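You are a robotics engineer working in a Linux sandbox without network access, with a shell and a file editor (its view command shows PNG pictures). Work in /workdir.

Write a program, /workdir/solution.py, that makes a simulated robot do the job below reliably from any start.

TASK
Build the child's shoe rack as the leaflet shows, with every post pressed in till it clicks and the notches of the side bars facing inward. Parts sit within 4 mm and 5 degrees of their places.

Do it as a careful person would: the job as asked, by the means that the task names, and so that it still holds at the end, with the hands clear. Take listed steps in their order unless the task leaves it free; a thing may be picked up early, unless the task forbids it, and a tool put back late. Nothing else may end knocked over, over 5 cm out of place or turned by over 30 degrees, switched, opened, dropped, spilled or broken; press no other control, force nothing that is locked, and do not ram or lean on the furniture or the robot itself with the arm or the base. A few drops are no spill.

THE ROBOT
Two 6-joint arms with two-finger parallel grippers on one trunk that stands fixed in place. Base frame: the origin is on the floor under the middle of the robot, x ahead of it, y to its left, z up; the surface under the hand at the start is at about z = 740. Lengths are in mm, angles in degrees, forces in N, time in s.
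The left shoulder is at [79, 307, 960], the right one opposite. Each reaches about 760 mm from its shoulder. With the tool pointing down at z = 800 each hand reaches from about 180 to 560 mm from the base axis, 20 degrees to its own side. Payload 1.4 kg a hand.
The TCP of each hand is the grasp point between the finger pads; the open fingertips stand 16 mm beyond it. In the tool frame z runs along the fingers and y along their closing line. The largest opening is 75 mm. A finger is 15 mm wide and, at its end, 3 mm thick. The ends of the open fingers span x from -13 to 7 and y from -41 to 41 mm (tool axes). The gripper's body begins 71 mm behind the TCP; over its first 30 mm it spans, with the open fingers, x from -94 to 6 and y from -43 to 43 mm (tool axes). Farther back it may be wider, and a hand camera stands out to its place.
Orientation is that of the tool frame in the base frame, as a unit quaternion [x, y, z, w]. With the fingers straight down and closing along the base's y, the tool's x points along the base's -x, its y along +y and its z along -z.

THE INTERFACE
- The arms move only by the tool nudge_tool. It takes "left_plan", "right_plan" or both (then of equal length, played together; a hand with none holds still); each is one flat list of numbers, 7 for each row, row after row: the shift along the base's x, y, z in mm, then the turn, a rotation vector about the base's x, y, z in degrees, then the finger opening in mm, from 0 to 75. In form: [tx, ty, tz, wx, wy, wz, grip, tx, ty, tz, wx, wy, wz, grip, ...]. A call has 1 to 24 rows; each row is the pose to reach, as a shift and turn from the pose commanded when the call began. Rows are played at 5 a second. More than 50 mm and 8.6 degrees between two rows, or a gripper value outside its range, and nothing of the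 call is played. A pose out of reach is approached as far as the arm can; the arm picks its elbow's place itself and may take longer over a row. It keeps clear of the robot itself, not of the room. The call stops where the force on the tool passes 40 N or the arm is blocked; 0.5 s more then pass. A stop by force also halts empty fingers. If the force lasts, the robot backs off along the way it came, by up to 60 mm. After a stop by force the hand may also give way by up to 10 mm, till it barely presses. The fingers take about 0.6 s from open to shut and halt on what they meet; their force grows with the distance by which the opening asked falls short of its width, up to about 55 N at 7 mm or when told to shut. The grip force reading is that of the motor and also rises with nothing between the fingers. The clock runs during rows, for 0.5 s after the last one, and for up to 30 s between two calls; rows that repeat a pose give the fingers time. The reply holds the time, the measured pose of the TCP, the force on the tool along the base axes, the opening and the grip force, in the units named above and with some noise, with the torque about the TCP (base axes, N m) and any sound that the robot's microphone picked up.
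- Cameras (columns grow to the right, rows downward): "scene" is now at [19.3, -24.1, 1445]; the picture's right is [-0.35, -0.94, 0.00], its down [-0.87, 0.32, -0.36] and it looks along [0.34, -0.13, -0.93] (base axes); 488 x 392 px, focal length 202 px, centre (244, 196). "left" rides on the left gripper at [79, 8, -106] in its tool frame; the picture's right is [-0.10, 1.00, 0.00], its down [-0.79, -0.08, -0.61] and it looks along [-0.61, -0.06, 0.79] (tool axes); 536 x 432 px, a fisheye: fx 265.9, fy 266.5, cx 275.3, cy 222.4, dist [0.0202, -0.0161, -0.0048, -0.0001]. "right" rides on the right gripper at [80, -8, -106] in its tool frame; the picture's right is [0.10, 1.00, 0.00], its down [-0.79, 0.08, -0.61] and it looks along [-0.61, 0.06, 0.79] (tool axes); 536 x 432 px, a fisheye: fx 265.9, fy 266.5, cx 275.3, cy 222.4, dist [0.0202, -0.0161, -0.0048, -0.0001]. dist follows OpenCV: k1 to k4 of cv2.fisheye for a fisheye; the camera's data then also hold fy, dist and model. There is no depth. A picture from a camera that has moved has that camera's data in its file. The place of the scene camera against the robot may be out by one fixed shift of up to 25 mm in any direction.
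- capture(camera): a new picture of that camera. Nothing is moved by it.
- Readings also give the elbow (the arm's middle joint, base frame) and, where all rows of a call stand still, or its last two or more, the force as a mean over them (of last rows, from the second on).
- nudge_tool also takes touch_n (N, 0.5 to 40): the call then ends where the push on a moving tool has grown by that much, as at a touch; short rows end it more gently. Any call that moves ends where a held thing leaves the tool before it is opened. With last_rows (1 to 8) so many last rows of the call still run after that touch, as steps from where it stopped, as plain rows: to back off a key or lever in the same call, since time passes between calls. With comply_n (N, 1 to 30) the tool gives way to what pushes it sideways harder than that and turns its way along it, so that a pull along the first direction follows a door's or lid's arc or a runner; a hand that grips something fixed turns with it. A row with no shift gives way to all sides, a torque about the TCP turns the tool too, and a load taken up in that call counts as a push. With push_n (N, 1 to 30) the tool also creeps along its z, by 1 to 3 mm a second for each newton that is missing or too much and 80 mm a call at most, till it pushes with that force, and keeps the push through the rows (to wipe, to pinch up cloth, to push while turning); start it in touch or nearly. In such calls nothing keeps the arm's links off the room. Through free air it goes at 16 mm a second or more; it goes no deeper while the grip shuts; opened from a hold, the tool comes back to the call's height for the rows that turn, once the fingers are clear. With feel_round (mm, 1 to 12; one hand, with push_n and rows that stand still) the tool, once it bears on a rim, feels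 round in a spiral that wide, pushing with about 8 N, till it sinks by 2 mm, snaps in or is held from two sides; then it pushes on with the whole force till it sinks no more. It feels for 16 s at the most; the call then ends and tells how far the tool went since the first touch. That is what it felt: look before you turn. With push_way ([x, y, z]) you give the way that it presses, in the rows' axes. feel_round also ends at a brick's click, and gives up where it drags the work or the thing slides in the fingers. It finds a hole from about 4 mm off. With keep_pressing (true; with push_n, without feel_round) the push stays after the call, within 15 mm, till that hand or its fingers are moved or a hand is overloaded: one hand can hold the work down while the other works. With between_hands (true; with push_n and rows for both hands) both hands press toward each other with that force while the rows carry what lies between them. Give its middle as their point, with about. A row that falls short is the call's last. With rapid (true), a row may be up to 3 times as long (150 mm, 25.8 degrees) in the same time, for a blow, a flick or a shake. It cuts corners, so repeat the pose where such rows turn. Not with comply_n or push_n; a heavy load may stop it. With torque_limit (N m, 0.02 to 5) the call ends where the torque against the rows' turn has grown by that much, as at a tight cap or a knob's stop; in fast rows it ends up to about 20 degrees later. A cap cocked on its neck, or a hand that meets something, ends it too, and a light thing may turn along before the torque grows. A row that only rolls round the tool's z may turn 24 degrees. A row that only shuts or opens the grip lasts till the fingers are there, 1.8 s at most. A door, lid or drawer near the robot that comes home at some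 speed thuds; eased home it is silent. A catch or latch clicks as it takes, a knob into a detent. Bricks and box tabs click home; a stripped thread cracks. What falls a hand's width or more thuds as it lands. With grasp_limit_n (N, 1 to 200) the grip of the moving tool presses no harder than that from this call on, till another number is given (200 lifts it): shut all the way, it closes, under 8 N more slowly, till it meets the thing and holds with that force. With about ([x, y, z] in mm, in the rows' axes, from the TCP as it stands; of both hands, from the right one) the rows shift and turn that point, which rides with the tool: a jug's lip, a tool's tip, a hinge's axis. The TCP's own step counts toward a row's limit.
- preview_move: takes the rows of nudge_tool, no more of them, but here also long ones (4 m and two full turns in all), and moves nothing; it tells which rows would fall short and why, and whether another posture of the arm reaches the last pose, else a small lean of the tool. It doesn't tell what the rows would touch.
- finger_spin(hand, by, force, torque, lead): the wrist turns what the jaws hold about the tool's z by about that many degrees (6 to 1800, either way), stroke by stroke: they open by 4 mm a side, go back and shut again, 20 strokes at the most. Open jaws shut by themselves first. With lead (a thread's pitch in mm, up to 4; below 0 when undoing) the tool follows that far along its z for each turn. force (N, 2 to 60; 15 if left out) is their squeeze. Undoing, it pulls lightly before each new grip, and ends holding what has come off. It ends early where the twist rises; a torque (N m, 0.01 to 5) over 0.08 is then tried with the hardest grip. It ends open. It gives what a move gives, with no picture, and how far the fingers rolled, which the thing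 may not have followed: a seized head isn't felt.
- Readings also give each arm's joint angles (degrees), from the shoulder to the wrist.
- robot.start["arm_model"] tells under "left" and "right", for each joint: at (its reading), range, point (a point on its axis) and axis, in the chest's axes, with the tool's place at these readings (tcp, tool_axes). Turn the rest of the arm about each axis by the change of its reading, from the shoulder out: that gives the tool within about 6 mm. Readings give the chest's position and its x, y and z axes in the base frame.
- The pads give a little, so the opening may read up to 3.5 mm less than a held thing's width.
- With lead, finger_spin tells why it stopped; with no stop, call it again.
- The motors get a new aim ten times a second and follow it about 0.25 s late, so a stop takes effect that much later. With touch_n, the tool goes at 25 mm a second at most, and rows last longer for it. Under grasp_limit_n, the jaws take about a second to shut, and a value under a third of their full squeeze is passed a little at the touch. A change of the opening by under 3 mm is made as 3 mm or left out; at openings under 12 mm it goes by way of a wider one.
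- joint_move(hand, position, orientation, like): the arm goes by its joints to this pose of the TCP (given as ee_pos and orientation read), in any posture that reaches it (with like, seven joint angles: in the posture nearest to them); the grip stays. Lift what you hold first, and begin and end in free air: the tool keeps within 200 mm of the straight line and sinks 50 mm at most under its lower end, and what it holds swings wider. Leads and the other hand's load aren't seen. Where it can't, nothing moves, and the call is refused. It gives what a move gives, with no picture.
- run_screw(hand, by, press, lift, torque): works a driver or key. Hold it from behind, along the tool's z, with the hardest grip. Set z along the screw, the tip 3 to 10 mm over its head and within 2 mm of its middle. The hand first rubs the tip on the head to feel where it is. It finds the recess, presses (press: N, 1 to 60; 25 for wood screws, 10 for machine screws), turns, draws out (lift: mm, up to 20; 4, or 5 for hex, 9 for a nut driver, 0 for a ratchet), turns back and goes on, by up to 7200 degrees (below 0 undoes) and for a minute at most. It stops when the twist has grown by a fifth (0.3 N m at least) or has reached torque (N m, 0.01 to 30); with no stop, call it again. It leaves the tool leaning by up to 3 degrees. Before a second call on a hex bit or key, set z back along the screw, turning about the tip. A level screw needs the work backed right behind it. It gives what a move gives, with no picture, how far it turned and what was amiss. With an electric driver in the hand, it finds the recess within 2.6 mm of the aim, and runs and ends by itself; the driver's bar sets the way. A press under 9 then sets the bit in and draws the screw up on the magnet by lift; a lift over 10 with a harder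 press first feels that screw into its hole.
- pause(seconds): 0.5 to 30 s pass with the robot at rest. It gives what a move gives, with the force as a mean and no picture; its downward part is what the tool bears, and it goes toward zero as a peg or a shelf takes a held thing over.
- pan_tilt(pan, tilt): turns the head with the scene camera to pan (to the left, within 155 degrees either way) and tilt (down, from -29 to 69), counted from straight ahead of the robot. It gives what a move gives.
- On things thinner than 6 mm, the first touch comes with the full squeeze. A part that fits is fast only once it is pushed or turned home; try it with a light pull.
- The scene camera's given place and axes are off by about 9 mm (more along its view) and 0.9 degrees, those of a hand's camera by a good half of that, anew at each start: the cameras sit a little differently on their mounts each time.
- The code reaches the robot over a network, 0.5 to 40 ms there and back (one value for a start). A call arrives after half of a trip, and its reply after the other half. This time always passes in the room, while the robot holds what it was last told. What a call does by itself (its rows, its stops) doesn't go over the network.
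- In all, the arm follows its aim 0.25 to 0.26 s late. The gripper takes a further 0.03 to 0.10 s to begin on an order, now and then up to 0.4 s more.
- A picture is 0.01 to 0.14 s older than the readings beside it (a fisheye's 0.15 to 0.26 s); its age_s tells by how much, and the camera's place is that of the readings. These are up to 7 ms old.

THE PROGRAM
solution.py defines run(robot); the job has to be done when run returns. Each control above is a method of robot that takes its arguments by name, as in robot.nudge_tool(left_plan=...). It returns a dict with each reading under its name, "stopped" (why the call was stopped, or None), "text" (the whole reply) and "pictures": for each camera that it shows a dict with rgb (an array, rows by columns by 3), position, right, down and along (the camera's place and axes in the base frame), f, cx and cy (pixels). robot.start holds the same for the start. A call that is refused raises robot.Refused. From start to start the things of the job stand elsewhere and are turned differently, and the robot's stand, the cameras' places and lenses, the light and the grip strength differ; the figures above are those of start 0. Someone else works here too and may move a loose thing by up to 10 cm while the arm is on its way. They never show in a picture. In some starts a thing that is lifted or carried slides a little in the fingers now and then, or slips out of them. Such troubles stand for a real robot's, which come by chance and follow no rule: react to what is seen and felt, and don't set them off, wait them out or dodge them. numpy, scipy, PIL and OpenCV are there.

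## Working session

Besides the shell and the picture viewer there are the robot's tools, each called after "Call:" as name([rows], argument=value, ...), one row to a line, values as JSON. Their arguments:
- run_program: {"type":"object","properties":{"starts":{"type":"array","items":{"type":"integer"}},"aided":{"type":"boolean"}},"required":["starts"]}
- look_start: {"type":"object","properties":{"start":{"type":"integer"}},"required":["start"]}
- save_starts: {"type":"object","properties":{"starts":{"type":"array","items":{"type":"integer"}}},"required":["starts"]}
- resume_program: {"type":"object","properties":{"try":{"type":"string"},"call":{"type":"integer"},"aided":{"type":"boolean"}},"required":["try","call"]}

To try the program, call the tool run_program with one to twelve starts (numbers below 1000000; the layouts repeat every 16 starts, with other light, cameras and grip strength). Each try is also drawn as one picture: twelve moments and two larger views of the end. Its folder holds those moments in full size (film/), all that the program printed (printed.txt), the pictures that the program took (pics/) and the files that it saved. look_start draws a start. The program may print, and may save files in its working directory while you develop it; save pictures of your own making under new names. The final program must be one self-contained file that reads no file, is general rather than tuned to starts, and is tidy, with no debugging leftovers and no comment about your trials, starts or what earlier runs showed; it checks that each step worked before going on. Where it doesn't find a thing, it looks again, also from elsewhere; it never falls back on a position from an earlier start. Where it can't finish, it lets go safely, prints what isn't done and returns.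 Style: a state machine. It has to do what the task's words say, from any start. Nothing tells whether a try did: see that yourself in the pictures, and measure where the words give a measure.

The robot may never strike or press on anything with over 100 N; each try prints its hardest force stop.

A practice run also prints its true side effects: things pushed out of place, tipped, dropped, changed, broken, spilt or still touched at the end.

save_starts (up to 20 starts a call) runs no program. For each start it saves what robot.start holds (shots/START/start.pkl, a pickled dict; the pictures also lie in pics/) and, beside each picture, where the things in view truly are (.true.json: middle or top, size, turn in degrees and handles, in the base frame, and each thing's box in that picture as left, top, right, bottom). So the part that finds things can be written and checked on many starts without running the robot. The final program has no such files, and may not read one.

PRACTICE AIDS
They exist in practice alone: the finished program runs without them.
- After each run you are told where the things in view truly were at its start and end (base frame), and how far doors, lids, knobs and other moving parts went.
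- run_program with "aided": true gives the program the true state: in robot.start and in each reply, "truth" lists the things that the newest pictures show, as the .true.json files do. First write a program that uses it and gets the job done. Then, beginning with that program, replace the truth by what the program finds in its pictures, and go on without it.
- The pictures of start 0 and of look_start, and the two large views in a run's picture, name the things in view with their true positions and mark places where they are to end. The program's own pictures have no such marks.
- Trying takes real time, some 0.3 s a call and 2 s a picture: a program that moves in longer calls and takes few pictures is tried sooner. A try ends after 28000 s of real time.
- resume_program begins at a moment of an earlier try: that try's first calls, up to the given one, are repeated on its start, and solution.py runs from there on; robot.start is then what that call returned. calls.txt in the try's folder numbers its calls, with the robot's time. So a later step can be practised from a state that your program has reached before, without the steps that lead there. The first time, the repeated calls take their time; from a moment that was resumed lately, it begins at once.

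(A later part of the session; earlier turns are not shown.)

```bash
cd /workdir; cat src/h_job.py
```

```text
# ---------------------------------------------------------------- the job

FORCES = (16, 20, 24, 28)


class Seat:
    """Where a part belongs on the shelf, how deep it goes in, and how many clicks make it fast."""

    def __init__(self, name, kind, T, depth, snaps):
        self.name, self.kind, self.pose, self.depth, self.snaps = name, kind, T, depth, snaps
        self.part, self.clicks, self.presses, self.troubles = None, 0, 0, 0

    def empty(self):
        self.part, self.clicks, self.presses = None, 0, 0

    def done(self):
        return self.part is not None and self.clicks >= self.snaps


def leaflet():
    """The steps of the leaflet, each a list of seats. The shelf's x points to the robot's left, its y toward the robot."""
    steps = []
    for storey, (level, bar) in enumerate((("lower", MIDDLE_BAR), ("upper", TOP_BAR))):
        up = at(0, 0, storey * STOREY)
        sides, rows = (("left", 1), ("right", -1)), (("far", -1), ("middle", 0), ("near", 1))
        steps.append([Seat(f"{level} {row} {side} post", POST, up @ at(x * SOCKET_X, y * SOCKET_Y, POST_MIDDLE), 18, 1)
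                      for row, y in rows if y for side, x in sides])
        steps.append([Seat(f"{side} {bar.name}", bar, up @ at(x * SOCKET_X, 0, BAR_FOOT) @ turn("z", 90 + 90 * x), 18, 2)
                      for side, x in sides])
        steps.append([Seat(f"{level} {row} rail", RAIL, up @ at(0, y * NOTCH_PITCH, RAIL_MIDDLE) @ turn("y", 90), 15, 0)
                      for row, y in rows])
    return steps


def feet(kind, T):
    """The lower end of an upright part, or both ends of a level one."""
    ends = apply(T, kind.ends)
    return ends[ends[:, 2] < ends[:, 2].min() + 50]


class Job:
    """The state machine. Each state is a method that returns the name of the next, or raises Trouble."""

    PATIENCE = 10
    PARKS = {"left": tool([300, 470, 1020], 35, 10), "right": tool([300, -470, 1020], -35, 10)}

    def __init__(self, robot):
        self.robot, self.belief, self.arms = robot, Belief(robot.start), {}
        self.room, self.sight = Room(self.belief), Sight(self.belief)
        self.planner = Planner(self.belief, self.room, self.sight, robot.start)
        for hand in HANDS:
            self.arms[hand] = Arm(robot, hand, self.belief, self.arms)
        self.steps = leaflet()
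        self.seat, self.move, self.firm = self.steps[0][0], None, True
        self.zones, self.searches, self.inspections = {}, 0, 0
        self.last_seen = np.array([400.0, 300.0])

    def run(self, state="survey"):
        while state:
            try:
                state = getattr(self, state)()
            except Trouble as trouble:
                print(f"{self.seat.name}, {state}: {trouble}")
                self.seat.troubles += 1
                state = "finish" if self.seat.troubles > self.PATIENCE else "recover"

    # Getting about.

    def claim(self, hand, T, pressing=False):
        """The room that an arm needs at T; to press, it has to aim far below."""
        kin = self.belief.kin[hand]
        q = kin.inverse(T)
        bend = self.arms[hand].bend(q, T[:3, 3], -FORCES[-1] * UP) * pressing
        return self.room.body(hand, q + np.outer([0, 0.35, 0.7, 1.05], bend), 40, self.belief.held(hand)).reshape(-1, 4)

    def reach(self, hand, T, opening=None, way=None, claim=None):
        """Takes a hand to T, exactly if the way in is given. The other hand makes room, also for what is claimed."""
        belief, arm, other = self.belief, self.arms[hand], OTHER[hand]
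        q = arm.kin.inverse(T)
        if arm.kin.margin(q) < 1:
            raise Trouble("a pose is out of reach")
        width = max(arm.width, opening or 0)
        may_park = not belief.held(other) and norm(between(belief.tool(other), self.PARKS[other])[:3]) > 60
        needed = np.vstack([self.claim(hand, T)] + ([] if claim is None else [claim]))
        crowded = may_park and ball_gaps(needed, self.room.body(other, belief.angles(other), WIDE)) < 20
        vias = None if crowded else self.room.route(hand, q, width)
        if vias is None and may_park and T is not self.PARKS[hand]:
            self.reach(other, self.PARKS[other])
        if vias is None:
            vias = self.room.route(hand, q, width)
        if vias is None:
            raise Trouble(f"the {hand} arm finds no free way")
        if opening:
            arm.opening = opening
        if way is None:
            arm.travel([*vias, q])
        else:
            arm.settle(T, way, vias)
        self.check_load(hand)

    def write_off(self, part):
        """The part is not where it was believed to be: it will have to be looked for."""
        self.last_seen = self.belief.where(part)[:2, 3]
        for seat in itertools.chain(*self.steps):
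            if seat.part is part:
                seat.empty()
        self.belief.lose(part)

    def check_load(self, hand):
        part = self.belief.held(hand)
        if part and self.arms[hand].width < part.kind.width - 7:
            self.write_off(part)
            raise Trouble(f"the {part.kind.name} has slipped out of the fingers")

    def let_go(self, move, way):
        arm = self.arms[move.hand]
        if move.opening:
            arm.grip(move.opening)
        arm.withdraw(-way, HOVER)

    # Looking.

    def look(self, hand):
        """Takes a picture, corrects the belief by it, and looks in it for whatever is missing or has been moved."""
        belief = self.belief
        view = self.sight.view(hand, self.robot.capture(camera=hand)["pictures"][hand])
        self.sight.follow_all(view, belief.known())
        for thing in belief.known():
            if thing.misses == 1 and thing.base is None and thing.kind not in STORES:
                self.unsettle(thing, 2.5)
                self.sight.follow(view, thing)
        self.sight.discover(view, (self.room.window - 480, self.room.window + 10))
        for thing in belief.known():
            if thing.misses >= 3 and thing.kind.width and not (thing.built or thing.hand):
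                self.write_off(thing)
        if self.room.low is not None:
            self.room.take_stock()
        return view

    def look_at(self, hand, points, distance, **wishes):
        T = self.planner.lookout(hand, points, distance, **wishes)
        if T is None:
            return None
        self.reach(hand, T, WIDE)
        return self.look(hand)

    def look_over(self, hand, zone):
        """Looks at a patch of the table, each time from another side."""
        points = np.array([[min(zone[0] + x, self.room.window), zone[1] + y, TABLE + 20]
                           for x in (-110, 0, 110) for y in (-110, 0, 110)])
        view = self.look_at(hand, points, 330, unlike=self.zones[zone])
        self.zones[zone].append(self.belief.camera(hand)[:3, 3])
        return view

    def unsettle(self, thing, size=1.0):
        """Allows for a thing having slid: between the jaws if it is held, else on what it stands on."""
        if thing.hand:
            frame, doubt = self.belief.tool(thing.hand), spread([3, 0.2, 3], [0.3, 3, 0.3])
        else:
            frame, doubt = at(*thing.pose[:3, 3]), spread([2, 2, 0.02], [0.01, 0.01, 150 / thing.kind.length])
        self.belief.loosen(thing, frame, doubt * size ** 2)

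    def misfit(self, part, place):
        """From each foot of a part to where it belongs."""
        gaps = feet(part.kind, place)[None] - feet(part.kind, self.belief.where(part))[:, None]
        return gaps[np.arange(len(gaps)), norm(gaps).argmin(1)]

    def off_centre(self, part, place):
        """How far the part is beside its place; across a rail's notches counts less, since they guide it in."""
        gaps = (self.misfit(part, place) @ self.belief.shelf.pose[:3, :3])[:, :2]
        return norm(gaps * [1, 0.4 if part.kind is RAIL else 1]).max()

    def unsure(self, part):
        """How well the feet of a held part are known against the shelf, in mm."""
        T = self.belief.where(part)
        doubt = self.belief.doubt(part, self.belief.thing_moves(self.belief.shelf))
        return max(np.sqrt(np.trace(carried(doubt, T, at(*foot))[:2, :2])) for foot in feet(part.kind, T))

    def watch(self, hand, part, place, **wishes):
        """The hand looks, along the other hand's jaws, at the feet of a part and at their place."""
        points = feet(part.kind, self.belief.where(part))
        if part.kind is RAIL:
            points = points[[norm(points - self.belief.kin[hand].points[0]).argmin()]]
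            points = np.vstack([points, points + 0.3 * (place[:3, 3] - points)])
        points = np.vstack([points + rise * UP for rise in (-25, 0, 15)])
        return self.look_at(hand, points, 210, across=self.belief.tool(OTHER[hand])[:3, 1], **wishes)

    # Taking hold.

    def come_to(self, move):
        """Comes up to a part, looks whether it still is where it was, and goes on to the move's pose at it."""
        belief, arm, part = self.belief, self.arms[move.hand], move.part
        way = way_in(move.action, move.tool)
        T = moved_with(part.kind, move.place, belief.where(part), move.tool)
        self.reach(move.hand, shifted(T, -HOVER * way), move.opening or WIDE, way, self.claim(move.hand, T, move.action == "press"))
        if not part.base:
            self.unsettle(part)
        seen = part.seen
        self.look(move.hand)
        if part.pose is not None and part.seen == seen and (part.misses or not part.built):
            self.reach(move.hand, shifted(T, -(HOVER + 35) * way), way=way)
            self.look(move.hand)
        if part.pose is None or part.misses:
            if part.pose is not None and not part.hand and not self.belief.shelf.misses:
                self.write_off(part)
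            raise Trouble(f"the {part.kind.name} is not where it was")
        before, T = T, moved_with(part.kind, move.place, belief.where(part), move.tool)
        if norm(between(before, T) * [1, 1, 1, 60, 60, 60]) > 22:
            raise Trouble(f"the {part.kind.name} has been moved")
        if not move.opening:
            arm.grip(0)
        for _ in range(3):
            arm.settle(T, way)
            if norm(between(belief.tool(move.hand), T)[:3]) < 2.5:
                break

    def take_hold(self, move):
        arm = self.arms[move.hand]
        self.come_to(move)
        arm.grip(0)
        if arm.width < move.part.kind.width - 7:
            self.let_go(move, way_in(move.action, move.tool))
            if move.part.built:
                self.write_off(move.part)
            raise Trouble(f"the fingers missed the {move.part.kind.name}")

    def lay_in_jaws(self, part):
        """The jaws have squared the part up, unless their opening shows that it sits askew."""
        across = np.abs(part.pose[1, :3])
        width = part.kind.width if part.kind.round or across[0] > across[2] else 25.3
        self.firm = self.arms[part.hand].width < width - 0.5
        if self.firm:
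            self.belief.clamp(part)
        else:
            self.belief.loosen(part, self.belief.tool(part.hand), spread(2.5, [4, 4, 4]))

    def push_home(self, hand, point):
        """Presses ever harder till it clicks."""
        arm = self.arms[hand]
        q, self.seat.presses = arm.q, self.seat.presses + 1
        try:
            for force in FORCES:
                if arm.clicks or self.seat.done():
                    break
                arm.press(q, point, force)
        except Trouble as trouble:
            print(f"{self.seat.name}: {trouble}")
        self.seat.clicks += arm.take_clicks()
        arm.relax(q)
        self.unsettle(self.belief.shelf, 0.7)

    # The states.

    def survey(self):
        """Finds the shelf from the head, then the other things and the arms' errors from the hands."""
        belief, room = self.belief, self.room
        for hand in HANDS:
            self.reach(hand, self.PARKS[hand], WIDE)
        for head in (None, (0, 58), (-15, 66), (15, 50)):
            if head:
                self.robot.pan_tilt(pan=head[0], tilt=head[1])
            overview = self.sight.view("scene", self.robot.capture(camera="scene")["pictures"]["scene"])
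            self.sight.discover(overview, (150, 700))
            if belief.shelf.pose is not None:
                break
        else:
            raise Trouble("the shelf is not to be seen")
        room.window, room.leaflet, room.leaflet_end = self.sight.back_of_table(overview) - np.array([15, 15, -15])
        x, y = belief.shelf.pose[:2, 3]
        zones = [(x, y + 130), (x - 90, y + 330), (x + 100, y + 330), (x, y - 130), (x - 60, y - 330), (x + 60, y - 330),
                 (x, y + 500), (x - 130, y), (x + 130, y)]
        self.zones = {zone: [] for zone in zones}
        for hand, tour in (("left", zones[:3]), ("right", zones[3:6])):
            views = [view for view in (self.look_over(hand, zone) for zone in tour) if view]
            if not views or not self.sight.find_fingers(hand, views):
                raise Trouble(f"the {hand} camera doesn't make out its fingers")
        for zone in zones[6:] + zones:
            if len(belief.known()) < len(KIT) and self.searches < 6:
                self.searches += 1
                self.look_over("left" if zone[1] >= y else "right", zone)
        if any(store.pose is None for store in belief.of(*STORES)):
            raise Trouble("the post block or the rail holder is not to be seen")
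        room.window, room.leaflet, room.leaflet_end = self.sight.back_of_table(overview) - np.array([3, 3, -8])
        room.take_stock()
        return "choose"

    def choose(self):
        """Picks the next seat in the leaflet's order, and the part and hand for it."""
        if self.room.low is None:
            return "survey"
        if any(self.belief.held(hand) for hand in HANDS):
            return "carry"
        seats = next((left for left in ([s for s in step if not s.done()] for step in self.steps) if left), None)
        if not seats:
            return "inspect"
        self.seat = next((seat for seat in seats if seat.part), seats[0])
        self.planner.whim = min(self.seat.troubles, 3) * 0.7
        if self.seat.part:
            return "press"
        parts = [t for t in self.belief.of(self.seat.kind) if t.pose is not None and not t.built]
        if not parts:
            return "search"
        self.move, self.seat = self.planner.pick(parts, seats if self.seat.kind in BARS else seats[:1])
        if np.isinf(self.move.cost):
            if any(t.pose is None for t in self.belief.of(self.seat.kind)):
                return "search"
            raise Trouble(f"no hand can bring a {self.seat.kind.name} there")
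        return "pick"

    def search(self):
        """Looks over the table for a missing part, first near where one was last seen."""
        self.searches += 1
        if self.searches % 4 == 0:
            self.seat.troubles += 1
        if self.seat.troubles > self.PATIENCE:
            raise Trouble(f"no {self.seat.kind.name} is to be found")
        zone = min(self.zones, key=lambda z: norm(z - self.last_seen) + 130 * len(self.zones[z]))
        self.look_over("left" if zone[1] + 30 * (-1) ** self.searches > 0 else "right", zone)
        return "choose"

    def pick(self):
        move = self.move
        self.take_hold(move)
        self.belief.hand_to(move.part, move.hand)
        self.arms[move.hand].withdraw(UP, HOVER)
        self.check_load(move.hand)
        self.lay_in_jaws(move.part)
        if not self.firm:
            self.look(move.hand)
        return "carry"

    def carry(self):
        part = next(self.belief.held(hand) for hand in HANDS if self.belief.held(hand))
        self.move = self.planner.carry(part, self.seat, self.firm)
        if np.isinf(self.move.cost):
            self.lay_aside(part)
            raise Trouble(f"the {part.kind.name} is held so that it can't be fitted")
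        return self.move.action

    def hand_over(self):
        move, part = self.move, self.move.part
        self.reach(move.hand, move.tool)
        self.unsettle(part)
        self.look(move.hand)
        self.take_hold(move.partner)
        self.belief.hand_to(part, move.partner.hand)
        self.let_go(move, way_in("meet", move.tool))
        self.check_load(move.partner.hand)
        self.lay_in_jaws(part)
        return "carry"

    def set_down(self):
        """Stands a bar on the table, to take it anew with another grasp or hand."""
        belief, move, part = self.belief, self.move, self.move.part
        self.reach(move.hand, shifted(move.tool, HOVER * UP), way=-UP, claim=self.claim(move.hand, move.tool))
        self.unsettle(part)
        self.look(move.hand)
        T = shifted(move.place @ inv(part.pose), -UP)
        if self.room.clearance(move.hand, belief.kin[move.hand].inverse(T), move.opening) < -4:
            raise Trouble("the bar has slid in the fingers")
        self.arms[move.hand].settle(T, -UP)
        belief.put(part, move.place, spread([2, 2, 0.2], [0.2, 0.2, 2]), belief.shelf)
        part.base = None
        self.let_go(move, way_in("pick", move.tool))
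        return "choose"

    def fit(self):
        """Lines the held part up over its seat by both cameras, and lowers it in."""
        belief, move, seat, part = self.belief, self.move, self.seat, self.move.part
        arm, watcher, eyes = self.arms[move.hand], OTHER[move.hand], []

        def place():
            return belief.shelf.pose @ seat.pose

        def goal(gap):
            return shifted(moved_with(part.kind, move.tool @ part.pose, place(), move.tool), gap * UP)

        claim = self.claim(move.hand, goal(0), part.kind is POST)
        self.reach(move.hand, goal(seat.depth + 25), way=-UP, claim=claim)
        self.unsettle(part)
        self.unsettle(belief.shelf, 0.5)
        self.look(move.hand)
        for _ in range(3):
            seen = part.seen
            self.watch(watcher, part, place(), unlike=eyes, avoid=claim)
            eyes.append(belief.camera(watcher)[:3, 3])
            if part.seen > seen and self.unsure(part) < 1.3:
                break
        if self.unsure(part) > 2.5 or belief.shelf.misses:
            raise Trouble(f"the {part.kind.name} and its seat are not seen well enough")
        shift = between(move.tool, goal(0))
        if norm(shift[:3]) > 25 or np.isinf(self.planner.rate(move.hand, goal(0)[None], move.opening, "fit", part)[0]):
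            raise Trouble(f"the {part.kind.name} or the shelf has moved")
        for _ in range(3):
            self.hover(arm, goal(seat.depth + 5), place())
            self.look(watcher)
            self.hover(arm, goal(seat.depth + 5), place(), 1.0)
            arm.take_clicks()
            arm.glide(goal(-0.5), -UP, seat.depth + 5, 4.5)
            if arm.clicks or self.is_in(part, place(), watcher):
                return "secure"
            arm.withdraw(UP, 14)
            self.unsettle(part, 0.4)
            self.unsettle(belief.shelf)
            self.look(move.hand)
        raise Trouble(f"the {part.kind.name} doesn't go in")

    def hover(self, arm, T, place, good=0.0):
        """Settles over a seat till the held part is lined up with it."""
        for _ in range(4):
            if self.off_centre(self.belief.held(arm.hand), place) < good:
                break
            arm.settle(T, -UP)
            self.check_load(arm.hand)
            good = max(good, 1.0) + 0.15

    def is_in(self, part, place, watcher):
        """Whether the held part has sunk into its seat; a level one may have tipped, so the picture has to tell."""
        if part.kind is not POST:
            self.belief.jolt(part.hand)
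            self.unsettle(part, 0.7)
            self.unsettle(self.belief.shelf, 0.5)
            self.look(watcher)
            self.belief.jolt(part.hand)
        return np.abs(self.misfit(part, place)[:, 2]).max() < 7

    def secure(self):
        """The part is in its seat: a post is pressed home at once, and the hand lets go."""
        belief, move, seat, part = self.belief, self.move, self.seat, self.move.part
        belief.put(part, belief.shelf.pose @ seat.pose, SEATED, belief.shelf)
        seat.part, part.built, part.side = part, True, 9
        if part.kind is POST:
            self.push_home(move.hand, part.pose[:3, 3])
        seat.clicks += self.arms[move.hand].take_clicks()
        self.let_go(move, -UP)
        self.unsettle(belief.shelf, 0.5)
        if part.kind is RAIL and not self.lies_in(seat, HANDS):
            raise Trouble("the rail has not dropped into its notches")
        return "choose"

    def lies_in(self, seat, hands):
        """Measures where a rail lies; if that is not in its notches, it counts as a loose part again."""
        belief, part = self.belief, seat.part
        belief.put(part, belief.shelf.pose @ seat.pose, spread(2.5, 1), belief.shelf)
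        for hand in hands:
            self.look(hand)
        place = belief.shelf.pose @ seat.pose
        if part.misses < 2 and norm(self.misfit(part, place)).max() < 6:
            belief.put(part, place, spread([0.3, 0.8, 1.2], 0.2), belief.shelf)
            return True
        seat.part, part.base, part.built = None, None, False
        return False

    def press(self):
        """Takes hold of a post, or sets the fingertips on one end of a bar, and presses it home."""
        seat = self.seat
        if seat.presses >= 3 * len(feet(seat.kind, seat.pose)):
            print(f"{seat.name}: pressed with the full force, but no click was heard")
            seat.clicks = seat.snaps
            return "choose"
        end = (-1) ** seat.presses
        move = self.move = self.planner.press(seat.part, end)
        if np.isinf(move.cost):
            raise Trouble("no hand can press it")
        if seat.kind is POST:
            self.take_hold(move)
        else:
            self.come_to(move)
        self.push_home(move.hand, apply(seat.part.pose, [0, end * SOCKET_Y * (seat.kind in BARS), 38]))
        self.let_go(move, -UP)
        return "choose"

    def inspect(self):
        """Looks the finished rack over from both sides."""
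        belief = self.belief
        self.inspections += 1
        for hand, x in zip(HANDS, (SOCKET_X, -SOCKET_X)):
            points = [(k * x, y, RAIL_MIDDLE + z) for k in (1, 0.4) for y in (-NOTCH_PITCH, NOTCH_PITCH) for z in (0, STOREY)]
            self.look_at(hand, apply(belief.shelf.pose, points), 300, across=belief.shelf.pose[:3, 1])
        rails = [seat for step in self.steps for seat in step if seat.kind is RAIL]
        suspects = [seat for seat in rails if seat.part.misses and self.inspections < 3]
        return "finish" if all([self.lies_in(seat, HANDS) for seat in suspects]) else "choose"

    def recover(self):
        """Frees the hands from wherever they are, so that the job can be planned anew."""
        for hand, arm in self.arms.items():
            self.check_load(hand)
            part = self.belief.held(hand)
            if not part and arm.opening == 0:
                arm.grip(max(36, arm.width + 20))
            gap = self.room.clearance(hand, self.belief.angles(hand), arm.width, part)
            if gap < 10:
                near_other = gap < self.room.clearance(hand, self.belief.angles(hand), arm.width, part, alone=True)
                arm.withdraw(-self.belief.tool(hand)[:3, 2] if near_other else UP, 45)
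        return "choose"

    def lay_aside(self, part):
        """Lowers a held part onto a free place on the table, and lets go."""
        hand, room = part.hand, self.room
        kin = self.belief.kin[hand]
        for x, y, azimuth, tilt in self.planner.random.uniform([*room.low, -90, 0], [*room.high, 90, 45], (400, 4)):
            T = tool([x, y, TABLE], azimuth, tilt)
            balls = np.vstack([moved_balls(T @ part.pose, part.kind.balls), moved_balls(T, hand_balls(40)[0])])
            T = shifted(T, (TABLE + 2 - np.min(balls[:, 2] - balls[:, 3])) * UP)
            q = kin.inverse(np.array([shifted(T, rise * UP) for rise in (0, 15, HOVER)]))
            if kin.margin(q).min() > 8 and room.clearance(hand, q[1:], 40, part, alone=True).min() > 14:
                self.reach(hand, shifted(T, HOVER * UP), way=-UP, claim=self.claim(hand, T))
                self.arms[hand].settle(T, -UP)
                self.write_off(part)
                self.let_go(Move(0, "set_down", hand, part, None, T, 40), -UP)
                return

    def finish(self):
        """Puts down what is still held, takes the hands away and says what is not done."""
        for hand in HANDS:
            try:
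                self.recover()
                if self.belief.held(hand):
                    self.lay_aside(self.belief.held(hand))
                self.reach(hand, self.PARKS[hand])
            except Trouble as trouble:
                print(f"the {hand} hand is not parked: {trouble}")
        missing = [seat.name for step in self.steps for seat in step if not seat.done()]
        print("Not done: " + ", ".join(missing) if missing else "The rack is built.")


def run(robot):
    Job(robot).run()
```

```bash
cd /workdir; cat src/d_sight.py
```

```text
# ---------------------------------------------------------------- pictures

def stand_out(rgb, colour):
    """A number for each pixel that is high on things of the colour and low round them."""
    r, g, b = rgb[..., 0], rgb[..., 1], rgb[..., 2]
    if colour == "teal":
        return 0.9 * np.log(np.maximum(g - r, 0) + 25)
    if colour == "orange":
        return 0.9 * np.log(np.maximum(r - g, 0) + 25)
    if colour == "wood":
        return 0.7 * np.log(np.maximum(r - b, 0) + 30) + 0.3 * np.log(g + 20)
    if colour == "silver":
        return np.log(np.minimum(r, 0.5 * (r + b)) + 20)
    return -1.4 * np.log(np.maximum(np.maximum(r, g), b) + 20)


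def sample(image, uv):
    flat = uv.astype(np.float32).reshape(len(uv), -1, 2)
    values = cv2.remap(image, flat[..., 0], flat[..., 1], cv2.INTER_LINEAR, borderMode=cv2.BORDER_REPLICATE)
    return values.reshape(uv.shape[:-1] + image.shape[2:])


class View:
    """One picture with its lens. Points are given in the camera's axes."""

    def __init__(self, name, picture):
        self.name, self.rgb = name, picture["rgb"].astype(np.float32)
        self.focal = np.array([picture["f"], picture.get("fy", picture["f"])])
        self.centre = np.array([picture["cx"], picture["cy"]]) - 0.5
        self.bend = np.r_[picture["dist"][::-1], 1] if picture.get("model") == "fisheye" else None
        axes = np.array([picture["right"], picture["down"], picture["along"]]).T
        self.given = pose(Rotation.from_matrix(axes).as_matrix(), picture["position"])
        self.open = np.zeros(self.rgb.shape[:2], np.uint8)
        self.open[5:-5, 5:-5] = 1
        self.signals = {}

    def pixels(self, P):
        if self.bend is None:
            return P[..., :2] / np.maximum(P[..., 2:], 1e-3) * self.focal + self.centre
        radius = norm(P[..., :2]) + 1e-9
        angle = np.arctan2(radius, P[..., 2])
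        bent = angle * np.polyval(self.bend, np.minimum(angle ** 2, 1.6))
        return P[..., :2] * (bent / radius)[..., None] * self.focal + self.centre

    def cover(self, mask, points, grow):
        """Clears the mask where the hull of the points is seen."""
        hull = cv2.convexHull(np.clip(self.pixels(points), -2000, 2000).astype(np.int32))
        cv2.fillConvexPoly(mask, hull, 0)
        cv2.polylines(mask, [hull], True, 0, 2 * grow)

    def cover_hand(self, mount, opening):
        """Leaves out the rim of the fisheye and what the camera's own gripper hides."""
        rows, columns = np.indices(self.open.shape)
        self.open[(np.hypot(columns - self.centre[0], rows - self.centre[1]) > 262) | (rows > self.centre[1] + 72)] = 0
        for side, (a, b) in itertools.product((-1, 1), zip(FINGER, FINGER[1:])):
            corners = [(x, side * (opening / 2 + y), z) for z, thickness, _, back in (a, b)
                       for x in (back, FINGER_FRONT) for y in (0, thickness)]
            self.cover(self.open, apply(inv(mount), corners), 5)

    def shows(self, P, mask=None):
        mask = self.open if mask is None else mask
        uv = np.clip(self.pixels(P) + 0.5, 0, np.array(mask.shape[::-1]) - 1).astype(int)
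        return mask[uv[..., 1], uv[..., 0]] > 0

    def signal(self, colour):
        if colour not in self.signals:
            self.signals[colour] = cv2.GaussianBlur(stand_out(self.rgb, colour), (0, 0), 1.0)
        return self.signals[colour]

    def linearise(self, X, points, out):
        """For outline points of a thing at X: pixels, outward normals, and how the pixels move with its twist."""
        P, R = apply(X, points), X[:3, :3]
        uv = self.pixels(P)
        shift = np.stack([(self.pixels(P + 0.01 * axis) - uv) / 0.01 for axis in R.T], -1)
        moves = np.concatenate([shift, np.cross(points[:, None], shift)], -1)
        along = (shift @ np.cross(out, points - inv(X)[:3, 3])[..., None])[..., 0]
        normal = unit(along[:, ::-1] * [1, -1])
        normal *= np.sign(np.sum(normal * (shift @ out[..., None])[..., 0], 1))[:, None]
        return uv, normal, moves

    def edges(self, uv, normal, colour, reach):
        """How far out along each normal the colour ends, and whether it does so within reach."""
        def profile(offsets):
            line = uv[:, None] + offsets[..., None] * normal[:, None]
            return sum(sample(self.rgb, line + k * normal[:, None, ::-1] * [1, -1]) for k in (-1, 0, 1)) / 3
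        steps = np.arange(-reach.max() - 3, reach.max() + 3, 0.5)
        fall = -2 * gaussian_filter1d(stand_out(profile(steps[None]), colour), 1.6, axis=1, order=1)
        peak = (fall >= maximum_filter(fall, (1, 3))) & (np.abs(steps) <= reach[:, None]) & (fall > 0.08)
        best = np.argmax(peak * (np.minimum(fall, 0.25) * np.exp(-0.5 * (steps / reach[:, None]) ** 2) + 0.2 * fall), 1)
        offset = steps[best]
        near = profile(offset[:, None] + np.arange(-2, 2.1, 0.5))
        step = near[:, :1] - near[:, -1:]
        inside = np.sum((near - near[:, -1:]) * step, 2) / (np.sum(step ** 2, 2) + 1e-3)
        return offset + np.clip(np.clip(inside, -0.2, 1.2).sum(1) / 2 - 2.25, -1, 1), peak.any(1)


class Fit:
    """A thing's pose in a camera's axes, what the picture tells about it, and the share of its outline that was met."""

    def __init__(self, X, information, slope, share, count):
        self.pose, self.information, self.slope, self.share, self.count = X, information, slope, share, count


class Sight:
    """Lays the outlines of the things over the edges in a picture, and finds things that are not known."""

    def __init__(self, belief):
        self.belief = belief
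        self.random = np.random.default_rng(0)

    def view(self, name, picture):
        view = View(name, picture)
        if name in HANDS:
            view.cover_hand(self.belief.mounts[name], self.belief.opening[name])
        else:
            self.belief.head_at(view.given)
        return view

    def surroundings(self, name, camera=None, thing=None):
        """The arms and the other things that may stand in the way, in the camera's axes."""
        back = inv(self.belief.camera(name) if camera is None else camera)
        gone = self.belief.group(thing) if thing and thing.misses > 1 else [thing]
        things = [(t.kind, back @ self.belief.where(t)) for t in self.belief.known() if t not in gone]
        arms = np.vstack([self.belief.arm(hand) for hand in HANDS if hand != name])
        return things, moved_balls(back, arms) + [0, 0, 0, 3]

    @staticmethod
    def unhidden(points, beside, colour, things, arms):
        """Which points are in plain view, with nothing of like colour behind the points beside them."""
        rays, far = unit(np.vstack([points, beside])), np.tile(norm(points), 2)
        outer = np.arange(len(rays)) >= len(points)
        depth = cast_balls(arms, np.zeros(3), rays).min(1)
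        bad = (depth < far) | (outer & np.isfinite(depth) & (colour == "black"))
        for kind, X in things:
            eye, turned_rays = inv(X)[:3, 3], rays @ X[:3, :3]
            near = np.flatnonzero(np.isfinite(cast_balls(kind.shape.ball[None] + [0, 0, 0, 4], eye, turned_rays)))
            if len(near):
                depth = kind.shape.cast(eye, turned_rays[near])
                alike = np.isfinite(depth) & (kind.colour == colour)
                if colour == "black":
                    alike |= kind.shape.shows_hole(eye, turned_rays[near])
                bad[near] |= (depth < far[near] - 0.5) | (outer[near] & alike)
        return ~bad.reshape(2, -1).any(0)

    def outline(self, view, kind, X, surroundings):
        points, out = kind.shape.outline(inv(X)[:3, 3], view.focal[0])
        P = apply(X, points)
        pixel = out @ X[:3, :3].T * norm(P)[:, None] / view.focal[0]
        keep = np.flatnonzero(view.shows(P))
        keep = keep[self.unhidden((P - pixel)[keep], (P + 3 * pixel)[keep], kind.colour, *surroundings)]
        return points[keep], out[keep]

    def search(self, view, kind, X, doubt, points, out):
        """Tries poses within the doubt for the best contrast across the outline."""
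        every = max(1, len(points) // 100)
        uv, normal, moves = view.linearise(X, points[::every], out[::every])
        root = np.linalg.cholesky(doubt)
        _, sizes, ways = np.linalg.svd((normal[:, None] @ moves)[:, 0] @ root / np.sqrt(len(uv)), full_matrices=False)
        if sizes[0] < 1.2:
            return X
        signal, best = view.signal(kind.colour), np.zeros(6)
        for width in (2.8 * (sizes > 0.8), np.minimum(1, 2.5 / sizes) * (sizes > 0.8)):
            count = int(np.clip(np.prod(np.maximum(1, width * sizes)), 40, 12000))
            tries = best + width * np.vstack([np.zeros(6), self.random.uniform(-1, 1, (count, 6))])
            there = uv + (tries @ ways @ root.T @ moves.reshape(-1, 6).T).reshape(len(tries), -1, 2)
            contrast = np.clip(sample(signal, there - 2.5 * normal) - sample(signal, there + 2.5 * normal), -0.1, 0.5)
            best = tries[np.argmax(contrast.mean(1) - 0.002 * np.sum(tries ** 2, 1))]
        return X @ twist(root @ ways.T @ best)

    def fit(self, view, kind, start, doubt, surroundings):
        """The pose near start at which the outline meets the picture's edges; None if too little of it is in view."""
        doubt = doubt + spread(0.05, 0.02)
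        points, out = self.outline(view, kind, start, surroundings)
        if len(points) < 12:
            return None
        X = self.search(view, kind, start, doubt, points, out)
        soft = kind.colour == "silver"
        prior = np.zeros((7, 7))
        prior[:6, :6], prior[6, 6] = np.linalg.inv(doubt), 0.3 if soft else 3
        H = None
        for _ in range(3):
            points, out = self.outline(view, kind, X, surroundings)
            if len(points) < 12:
                return None
            uv, normal, moves = view.linearise(X, points, out)
            J = np.c_[(normal[:, None] @ moves)[:, 0], np.ones(len(uv))]
            unsure = np.linalg.inv(prior + (J.T @ J / len(J) if H is None else H / 20))
            reach = np.clip(1.5 + soft + 1.5 * np.sqrt(np.sum(J @ unsure * J, 1)), 2, 18)
            offset, found = view.edges(uv, normal, kind.colour, reach)
            x, away = np.zeros(7), np.r_[local(start, X), 0]
            for scale in (2, 1, 0.5, 0, 0):
                residual = offset - J @ x
                weight = found * 4 * min(1, 80 / len(J)) / (1 + (residual / (0.7 + soft + scale * reach / 3)) ** 2) ** 2
                H = J.T @ (weight[:, None] * J)
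                x = np.linalg.solve(H + prior, J.T @ (weight * offset) - prior @ away)
            X = X @ twist(x[:6])
        residual = offset - J @ x
        information = H[:6, :6] - np.outer(H[6, :6], H[6, :6]) / (H[6, 6] + prior[6, 6])
        floor = spread([0.9, 0.9, 0.3], 0.15) if soft else spread(0.15, 0.3 / kind.length / DEG)
        floor *= max(1, norm(apply(X, points).mean(0)) / view.focal[0]) ** 2
        blunt = np.linalg.inv(np.eye(6) + information @ floor)
        share = np.mean(found & (np.abs(residual) < 1.2 + soft))
        return Fit(X, blunt @ information, -blunt @ J[:, :6].T @ (weight * residual), share, len(J))

    def follow(self, view, thing):
        """Refines a known thing's pose, and counts whether it was seen or missed."""
        belief = self.belief
        X = inv(belief.camera(view.name)) @ belief.where(thing)
        doubt = belief.doubt(thing, belief.camera_moves(view.name))
        fit = self.fit(view, thing.kind, X, doubt, self.surroundings(view.name, thing=thing))
        if fit and fit.share > 0.5:
            belief.observe_thing(view.name, thing, fit)
            thing.seen, thing.misses = thing.seen + 1, 0
            if thing.kind in BARS and not thing.built and abs(thing.side) < 2:
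                self.tell_side(view, thing, fit.pose)
        elif fit and fit.count > 25 and fit.share < 0.35:
            thing.misses += 1
        return fit

    def follow_all(self, view, things):
        """Follows the things, the largest in the picture first, since they steady the camera's pose for the rest."""
        back = inv(self.belief.camera(view.name))

        def prominence(thing):
            balls = moved_balls(back @ self.belief.where(thing), thing.kind.balls)
            return np.sum(view.shows(balls[:, :3]) * np.sqrt(balls[:, 3]) / norm(balls[:, :3])) * (1 - 0.7 * thing.kind.round)
        return {thing: self.follow(view, thing) for thing in sorted(things, key=prominence, reverse=True)}

    def tell_side(self, view, bar, X):
        """Weighs on which side a bar's notches are, by which way round its faces explain the shading better."""
        grid = np.stack(np.meshgrid(np.arange(-8, 8.1, 1), np.arange(-52, 52.1, 1.3), [32.5]), -1).reshape(-1, 3)
        P = apply(X, grid)
        P = P[view.shows(P)]
        P = P[self.unhidden(P, P, None, *self.surroundings(view.name, thing=bar))]
        if len(P) < 500:
            return
        shade, left_over = np.log(sample(view.rgb, view.pixels(P)[None])[0].max(1) + 20), []
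        for T in (X, X @ turn("z", 180)):
            eye, rays = inv(T)[:3, 3], unit(P) @ T[:3, :3]
            hit = eye + rays * np.minimum(bar.kind.shape.cast(eye, rays), 1e4)[:, None]
            face = np.select([norm(hit) > 200, hit[:, 2] > 33.6, np.abs(hit[:, 0]) > 9.1, np.abs(hit[:, 2] - 19) < 0.1,
                              np.abs(hit[:, 0] + 6) < 0.1], range(5), 5)
            means = np.bincount(face, shade) / np.maximum(np.bincount(face), 1)
            left_over.append(np.mean((shade - means[face]) ** 2))
        bar.side += np.log(left_over[1] / left_over[0]) * len(P) / len(grid)
        if bar.side < 0:
            bar.side = -bar.side
            self.belief.turn_round(bar)

    def from_above(self, view, height, xs, ys):
        """Pixels of a level grid over the table, and its points in the camera's axes."""
        grid = np.stack(np.meshgrid(xs, ys, [TABLE + height], indexing="ij"), -1)[:, :, 0]
        P = apply(inv(self.belief.camera(view.name)), grid)
        return view.pixels(P), P

    def bare(self, view, thing=None):
        """Mask of the pixels that no known thing and no arm accounts for."""
        mask, (things, arms) = view.open.copy(), self.surroundings(view.name, thing=thing)
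        for kind, X in things:
            points = apply(X, kind.shape.points)
            if view.shows(points).any():
                view.cover(mask, points, 2)
        for x, y, z, r in arms[arms[:, 2] > arms[:, 3]]:
            view.cover(mask, apply(aligned(UP, unit([x, y, z])), RING * r) + [x, y, z], 1)
        return mask

    def candidates(self, view, kind, depths, thing=None):
        """Places and headings on the table at which a blob of the kind's colour and size lies, the clearest first."""
        cell = 2.5 if kind.round else 4.0
        xs, ys = np.arange(*depths, cell), np.arange(-700, 700, cell)
        uv, P = self.from_above(view, 12 if kind.round else 24, xs, ys)
        usable = view.shows(P, self.bare(view, thing)) & (norm(P) < (1100 if view.name == "scene" else 520))
        if usable.sum() < 500:
            return []
        values = sample(view.signal(kind.colour), uv)
        values = np.clip(values - np.median(values[usable]), -0.2, 0.8) * usable.astype(np.float32)
        offsets = np.arange(-int(kind.shape.ball[3] / cell) - 6, 1) * cell
        offsets = np.stack(np.meshgrid(*[np.r_[offsets, -offsets[-2::-1]]] * 2, indexing="ij"), -1)
        headings, responses = np.arange(0, 180, 2 if kind is RAIL else 5), []
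        for angle in headings:
            plan = offsets @ turn("z", angle)[:2, :2]
            beyond = np.min([(np.abs(plan - box[:2]) - box[2:]).max(2) for box in kind.footprint], 0)
            inner, ring = (beyond < 0) * 1.0, (np.abs(beyond - 9) < 5) * 1.0
            responses.append(cv2.filter2D(values, -1, inner / inner.sum() - ring / ring.sum(), borderType=cv2.BORDER_CONSTANT))
        best, which = np.max(responses, 0), np.argmax(responses, 0)
        peaks = np.argwhere((best == maximum_filter(best, int(44 / cell))) & (best > 0.17))
        return [(xs[i], ys[j], headings[which[i, j]]) for i, j in sorted(peaks, key=lambda p: -best[tuple(p)])[:8]]

    def locate(self, view, thing, x, y, angle):
        """The best fit of the thing, lying in any of its ways, near a place on the table: score, fit and resting pose."""
        belief, kind, fits = self.belief, thing.kind, []
        back, surroundings = inv(belief.camera(view.name)), self.surroundings(view.name, thing=thing)
        frame = at(x, y, TABLE) @ turn("z", angle)
        for rest in kind.rests:
            A = adjoint(inv(frame @ rest)) @ belief.camera_moves(view.name)
            doubt = np.linalg.inv(np.linalg.inv(A @ belief.P @ A.T) + np.linalg.inv(spread(4, 1)))
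            doubt += carried(self.lying_doubt(kind, 10), frame, frame @ rest)
            fit = self.fit(view, kind, back @ frame @ rest, doubt, surroundings)
            if fit and kind is RAIL:
                X = self.slide(view, fit.pose)
                fit = None if X is None else self.fit(view, kind, X, spread(1.5, 0.3), surroundings)
            if fit and fit.count > 30 and view.shows(apply(fit.pose, kind.ends)).all():
                fits.append((fit.share - 0.08 * (rest is not kind.rests[0]), fit, frame, rest))
            if fits and fits[0][0] > 0.85:
                break
        return max(fits, key=lambda f: f[0], default=(0,))

    @staticmethod
    def slide(view, X):
        """Moves a rail along itself to where the bright line in the picture ends; None if that has no clear end."""
        z, length = np.arange(-300, 301), int(RAIL.length)
        lines = apply(X, z[:, None, None] * UP + np.outer([0, -10, 10], unit(np.cross(UP, inv(X)[:3, 3]))))
        values, shown = sample(view.signal("silver"), view.pixels(lines)), view.shows(lines[:, 0])
        ridge = (np.clip(values[:, 0] - values[:, 1:].mean(1), 0, 0.4) - 0.15) * shown
        rise = 8 * gaussian_filter1d(values[:, 0], 2.5, order=1) * shown
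        ends = np.clip([rise[:-length], -rise[length:]], 0, 0.6)
        best = np.argmax(np.convolve(ridge, np.ones(length + 1), "valid") / 20 + ends.sum(0))
        return X @ at(0, 0, z[best] + length / 2) if ends[:, best].max() > 0.3 else None

    @staticmethod
    def lying_doubt(kind, mm):
        height = 2 if kind.round else 0.2
        return spread([mm, mm, height], [0.1, 0.08 * height + 0.1, min(8, 0.8 * mm / kind.length / DEG)])

    def discover(self, view, depths):
        """Looks, between two values of x, for the things that have no pose or have twice not been found at it."""
        belief = self.belief
        for kind in [SHELF] if view.name == "scene" else [SHELF, *BARS, BLOCK, HOLDER, POST, RAIL]:
            store = next((t for t in belief.of(*STORES) if STORES[t.kind][0] is kind), None)
            if store and store.pose is None:
                continue
            if store:
                self.restock(view, store)
            missing = [t for t in belief.of(kind) if t.pose is None
                       or (t.misses > 1 and not (t.base or t.hand or kind in STORES))]
            places = self.candidates(view, kind, depths, missing[0]) if missing else []
            finds = [self.locate(view, missing[0], *place) for place in places]
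            least = 0.65 if kind.width else 0.5
            for _, fit, frame, rest in sorted((f for f in finds if f[0] > least), key=lambda f: -f[0]):
                if not missing or self.taken(missing[0], belief.camera(view.name) @ fit.pose):
                    continue
                thing = missing[0]
                belief.put(thing, frame @ rest, carried(self.lying_doubt(kind, 40), frame, frame @ rest))
                belief.observe_thing(view.name, thing, fit)
                thing.side = 0.0
                if kind not in STORES or self.stock(view, thing):
                    self.follow_all(view, belief.group(missing.pop(0)))

    def shows_in(self, view, part, T):
        """The share of a part's outline that the picture shows at T; None if too little would be in view."""
        X = inv(self.belief.camera(view.name)) @ T
        fit = self.fit(view, part.kind, X, spread(1, 0.3), self.surroundings(view.name, thing=part))
        return fit.share if fit and fit.count > 20 else None

    def stock(self, view, store):
        """Fills the post block or the rail holder; where the picture doesn't show the parts, it was something else."""
        belief, (kind, slots, doubt) = self.belief, STORES[store.kind]
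        for part, slot in zip(belief.of(kind), slots):
            belief.put(part, store.pose @ slot, doubt, store)
        shares = [share for part in belief.of(kind) if (share := self.shows_in(view, part, part.pose)) is not None]
        if len(shares) < 4 or np.median(shares) < 0.6:
            for thing in belief.group(store):
                belief.lose(thing)
        return store.pose is not None

    def restock(self, view, store):
        """Looks for missing posts or rails in the free places of their store."""
        kind, slots, doubt = STORES[store.kind]
        for T in store.pose @ np.array(slots):
            part = next((t for t in self.belief.of(kind) if t.pose is None), None)
            if part and not self.taken(part, T, store) and (self.shows_in(view, part, T) or 0) > 0.8:
                self.belief.put(part, T, doubt, store)

    def taken(self, thing, T, but=None):
        """Whether another thing already fills the place."""
        points = apply(T, thing.kind.balls[:, :3])
        return any(np.mean(t.kind.solid.distance(apply(inv(self.belief.where(t)), points)) < 4) > 0.15
                   for t in self.belief.known() if t is not but and t not in self.belief.group(thing))

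    def back_of_table(self, view):
        """Where the window begins, where the leaflet stands before it, and how far to the left the leaflet goes."""
        def step(profile, places):
            rise = gaussian_filter1d(profile, 2.0, order=1)
            return places[np.argmax(rise >= 0.6 * rise.max()) + 2]
        x, y = self.belief.shelf.pose[:2, 3]
        xs, ys = np.arange(x + 90, x + 340, 2.5), np.arange(y - 330, y + 600, 2.5)
        light = sample(view.signal("silver"), self.from_above(view, 0, xs, ys)[0])
        window = step(np.quantile(light[:, ys > y + 150], 0.4, axis=1), xs)
        leaflet = step(np.quantile(light[:, ys < y - 100], 0.3, axis=1), xs)
        strip = light[(xs > leaflet + 5) & (xs < leaflet + 35)][:, ys < y + 100]
        return np.array([window, leaflet, step(np.median(strip, 0)[::-1], ys[ys < y + 100][::-1])])

    def find_fingers(self, hand, views):
        """Measures how the camera sits on its hand from the open fingers, which stay put in all its pictures."""
        view, edges = views[0], finger_edges()
        images = [cv2.GaussianBlur(np.sqrt(v.rgb + 10), (0, 0), 0.8) for v in views]
        slopes = [(cv2.Sobel(image, -1, 1, 0) / 8, cv2.Sobel(image, -1, 0, 1) / 8) for image in images]

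        def strength(uv, normal, used):
            return np.mean([np.minimum(norm(sample(dx, uv) * normal[..., :1] + sample(dy, uv) * normal[..., 1:]), 0.8)
                            for dx, dy in used], 0)
        points, tangents = edges.reshape(-1, 3), np.gradient(edges, axis=1).reshape(-1, 3)
        start = inv(MOUNTS[hand])
        out = unit(np.cross(tangents, points - MOUNTS[hand][:3, 3]))
        normal = view.linearise(start, points, out)[1]
        shifts = np.array(list(itertools.product(np.arange(-9, 9.1, 0.9), np.arange(-9, 9.1, 0.9), range(-20, 21, 2))))
        uv = view.pixels(apply(start, points[::3]) + shifts[:, None])
        X = shifted(start, shifts[np.minimum(strength(uv, normal[::3], slopes[:3]), 0.45).mean(1).argmax()])
        for reach in (3, 2.5, 2, 1.5, 1.5):
            uv, normal, moves = view.linearise(X, points, out)
            steps = np.arange(-reach, reach + 0.01, 0.125)
            profile = strength(uv[:, None] + steps[:, None] * normal[:, None], normal[:, None], slopes)
            offset = steps[profile.argmax(1)]
            weight = (np.abs(offset) < reach) * (profile.max(1) > 0.2) / (1 + (3 * offset / reach) ** 2)
            J = (normal[:, None] @ moves)[:, 0] @ adjoint(inv(X))
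            H, prior = J.T @ (weight[:, None] * J), np.linalg.inv(spread(10, 0.35))
            x = np.linalg.solve(H + prior, J.T @ (weight * offset) + prior @ local(inv(start), inv(X)))
            X = twist(x) @ X
        if weight.mean() > 0.3:
            blunt = np.linalg.inv(np.eye(6) + H @ spread([0.2, 0.2, 0.5], 0.1))
            self.belief.observe_mount(hand, inv(X), blunt @ H, blunt @ J.T @ (weight * (offset - J @ x)))
        return weight.mean() > 0.3
```

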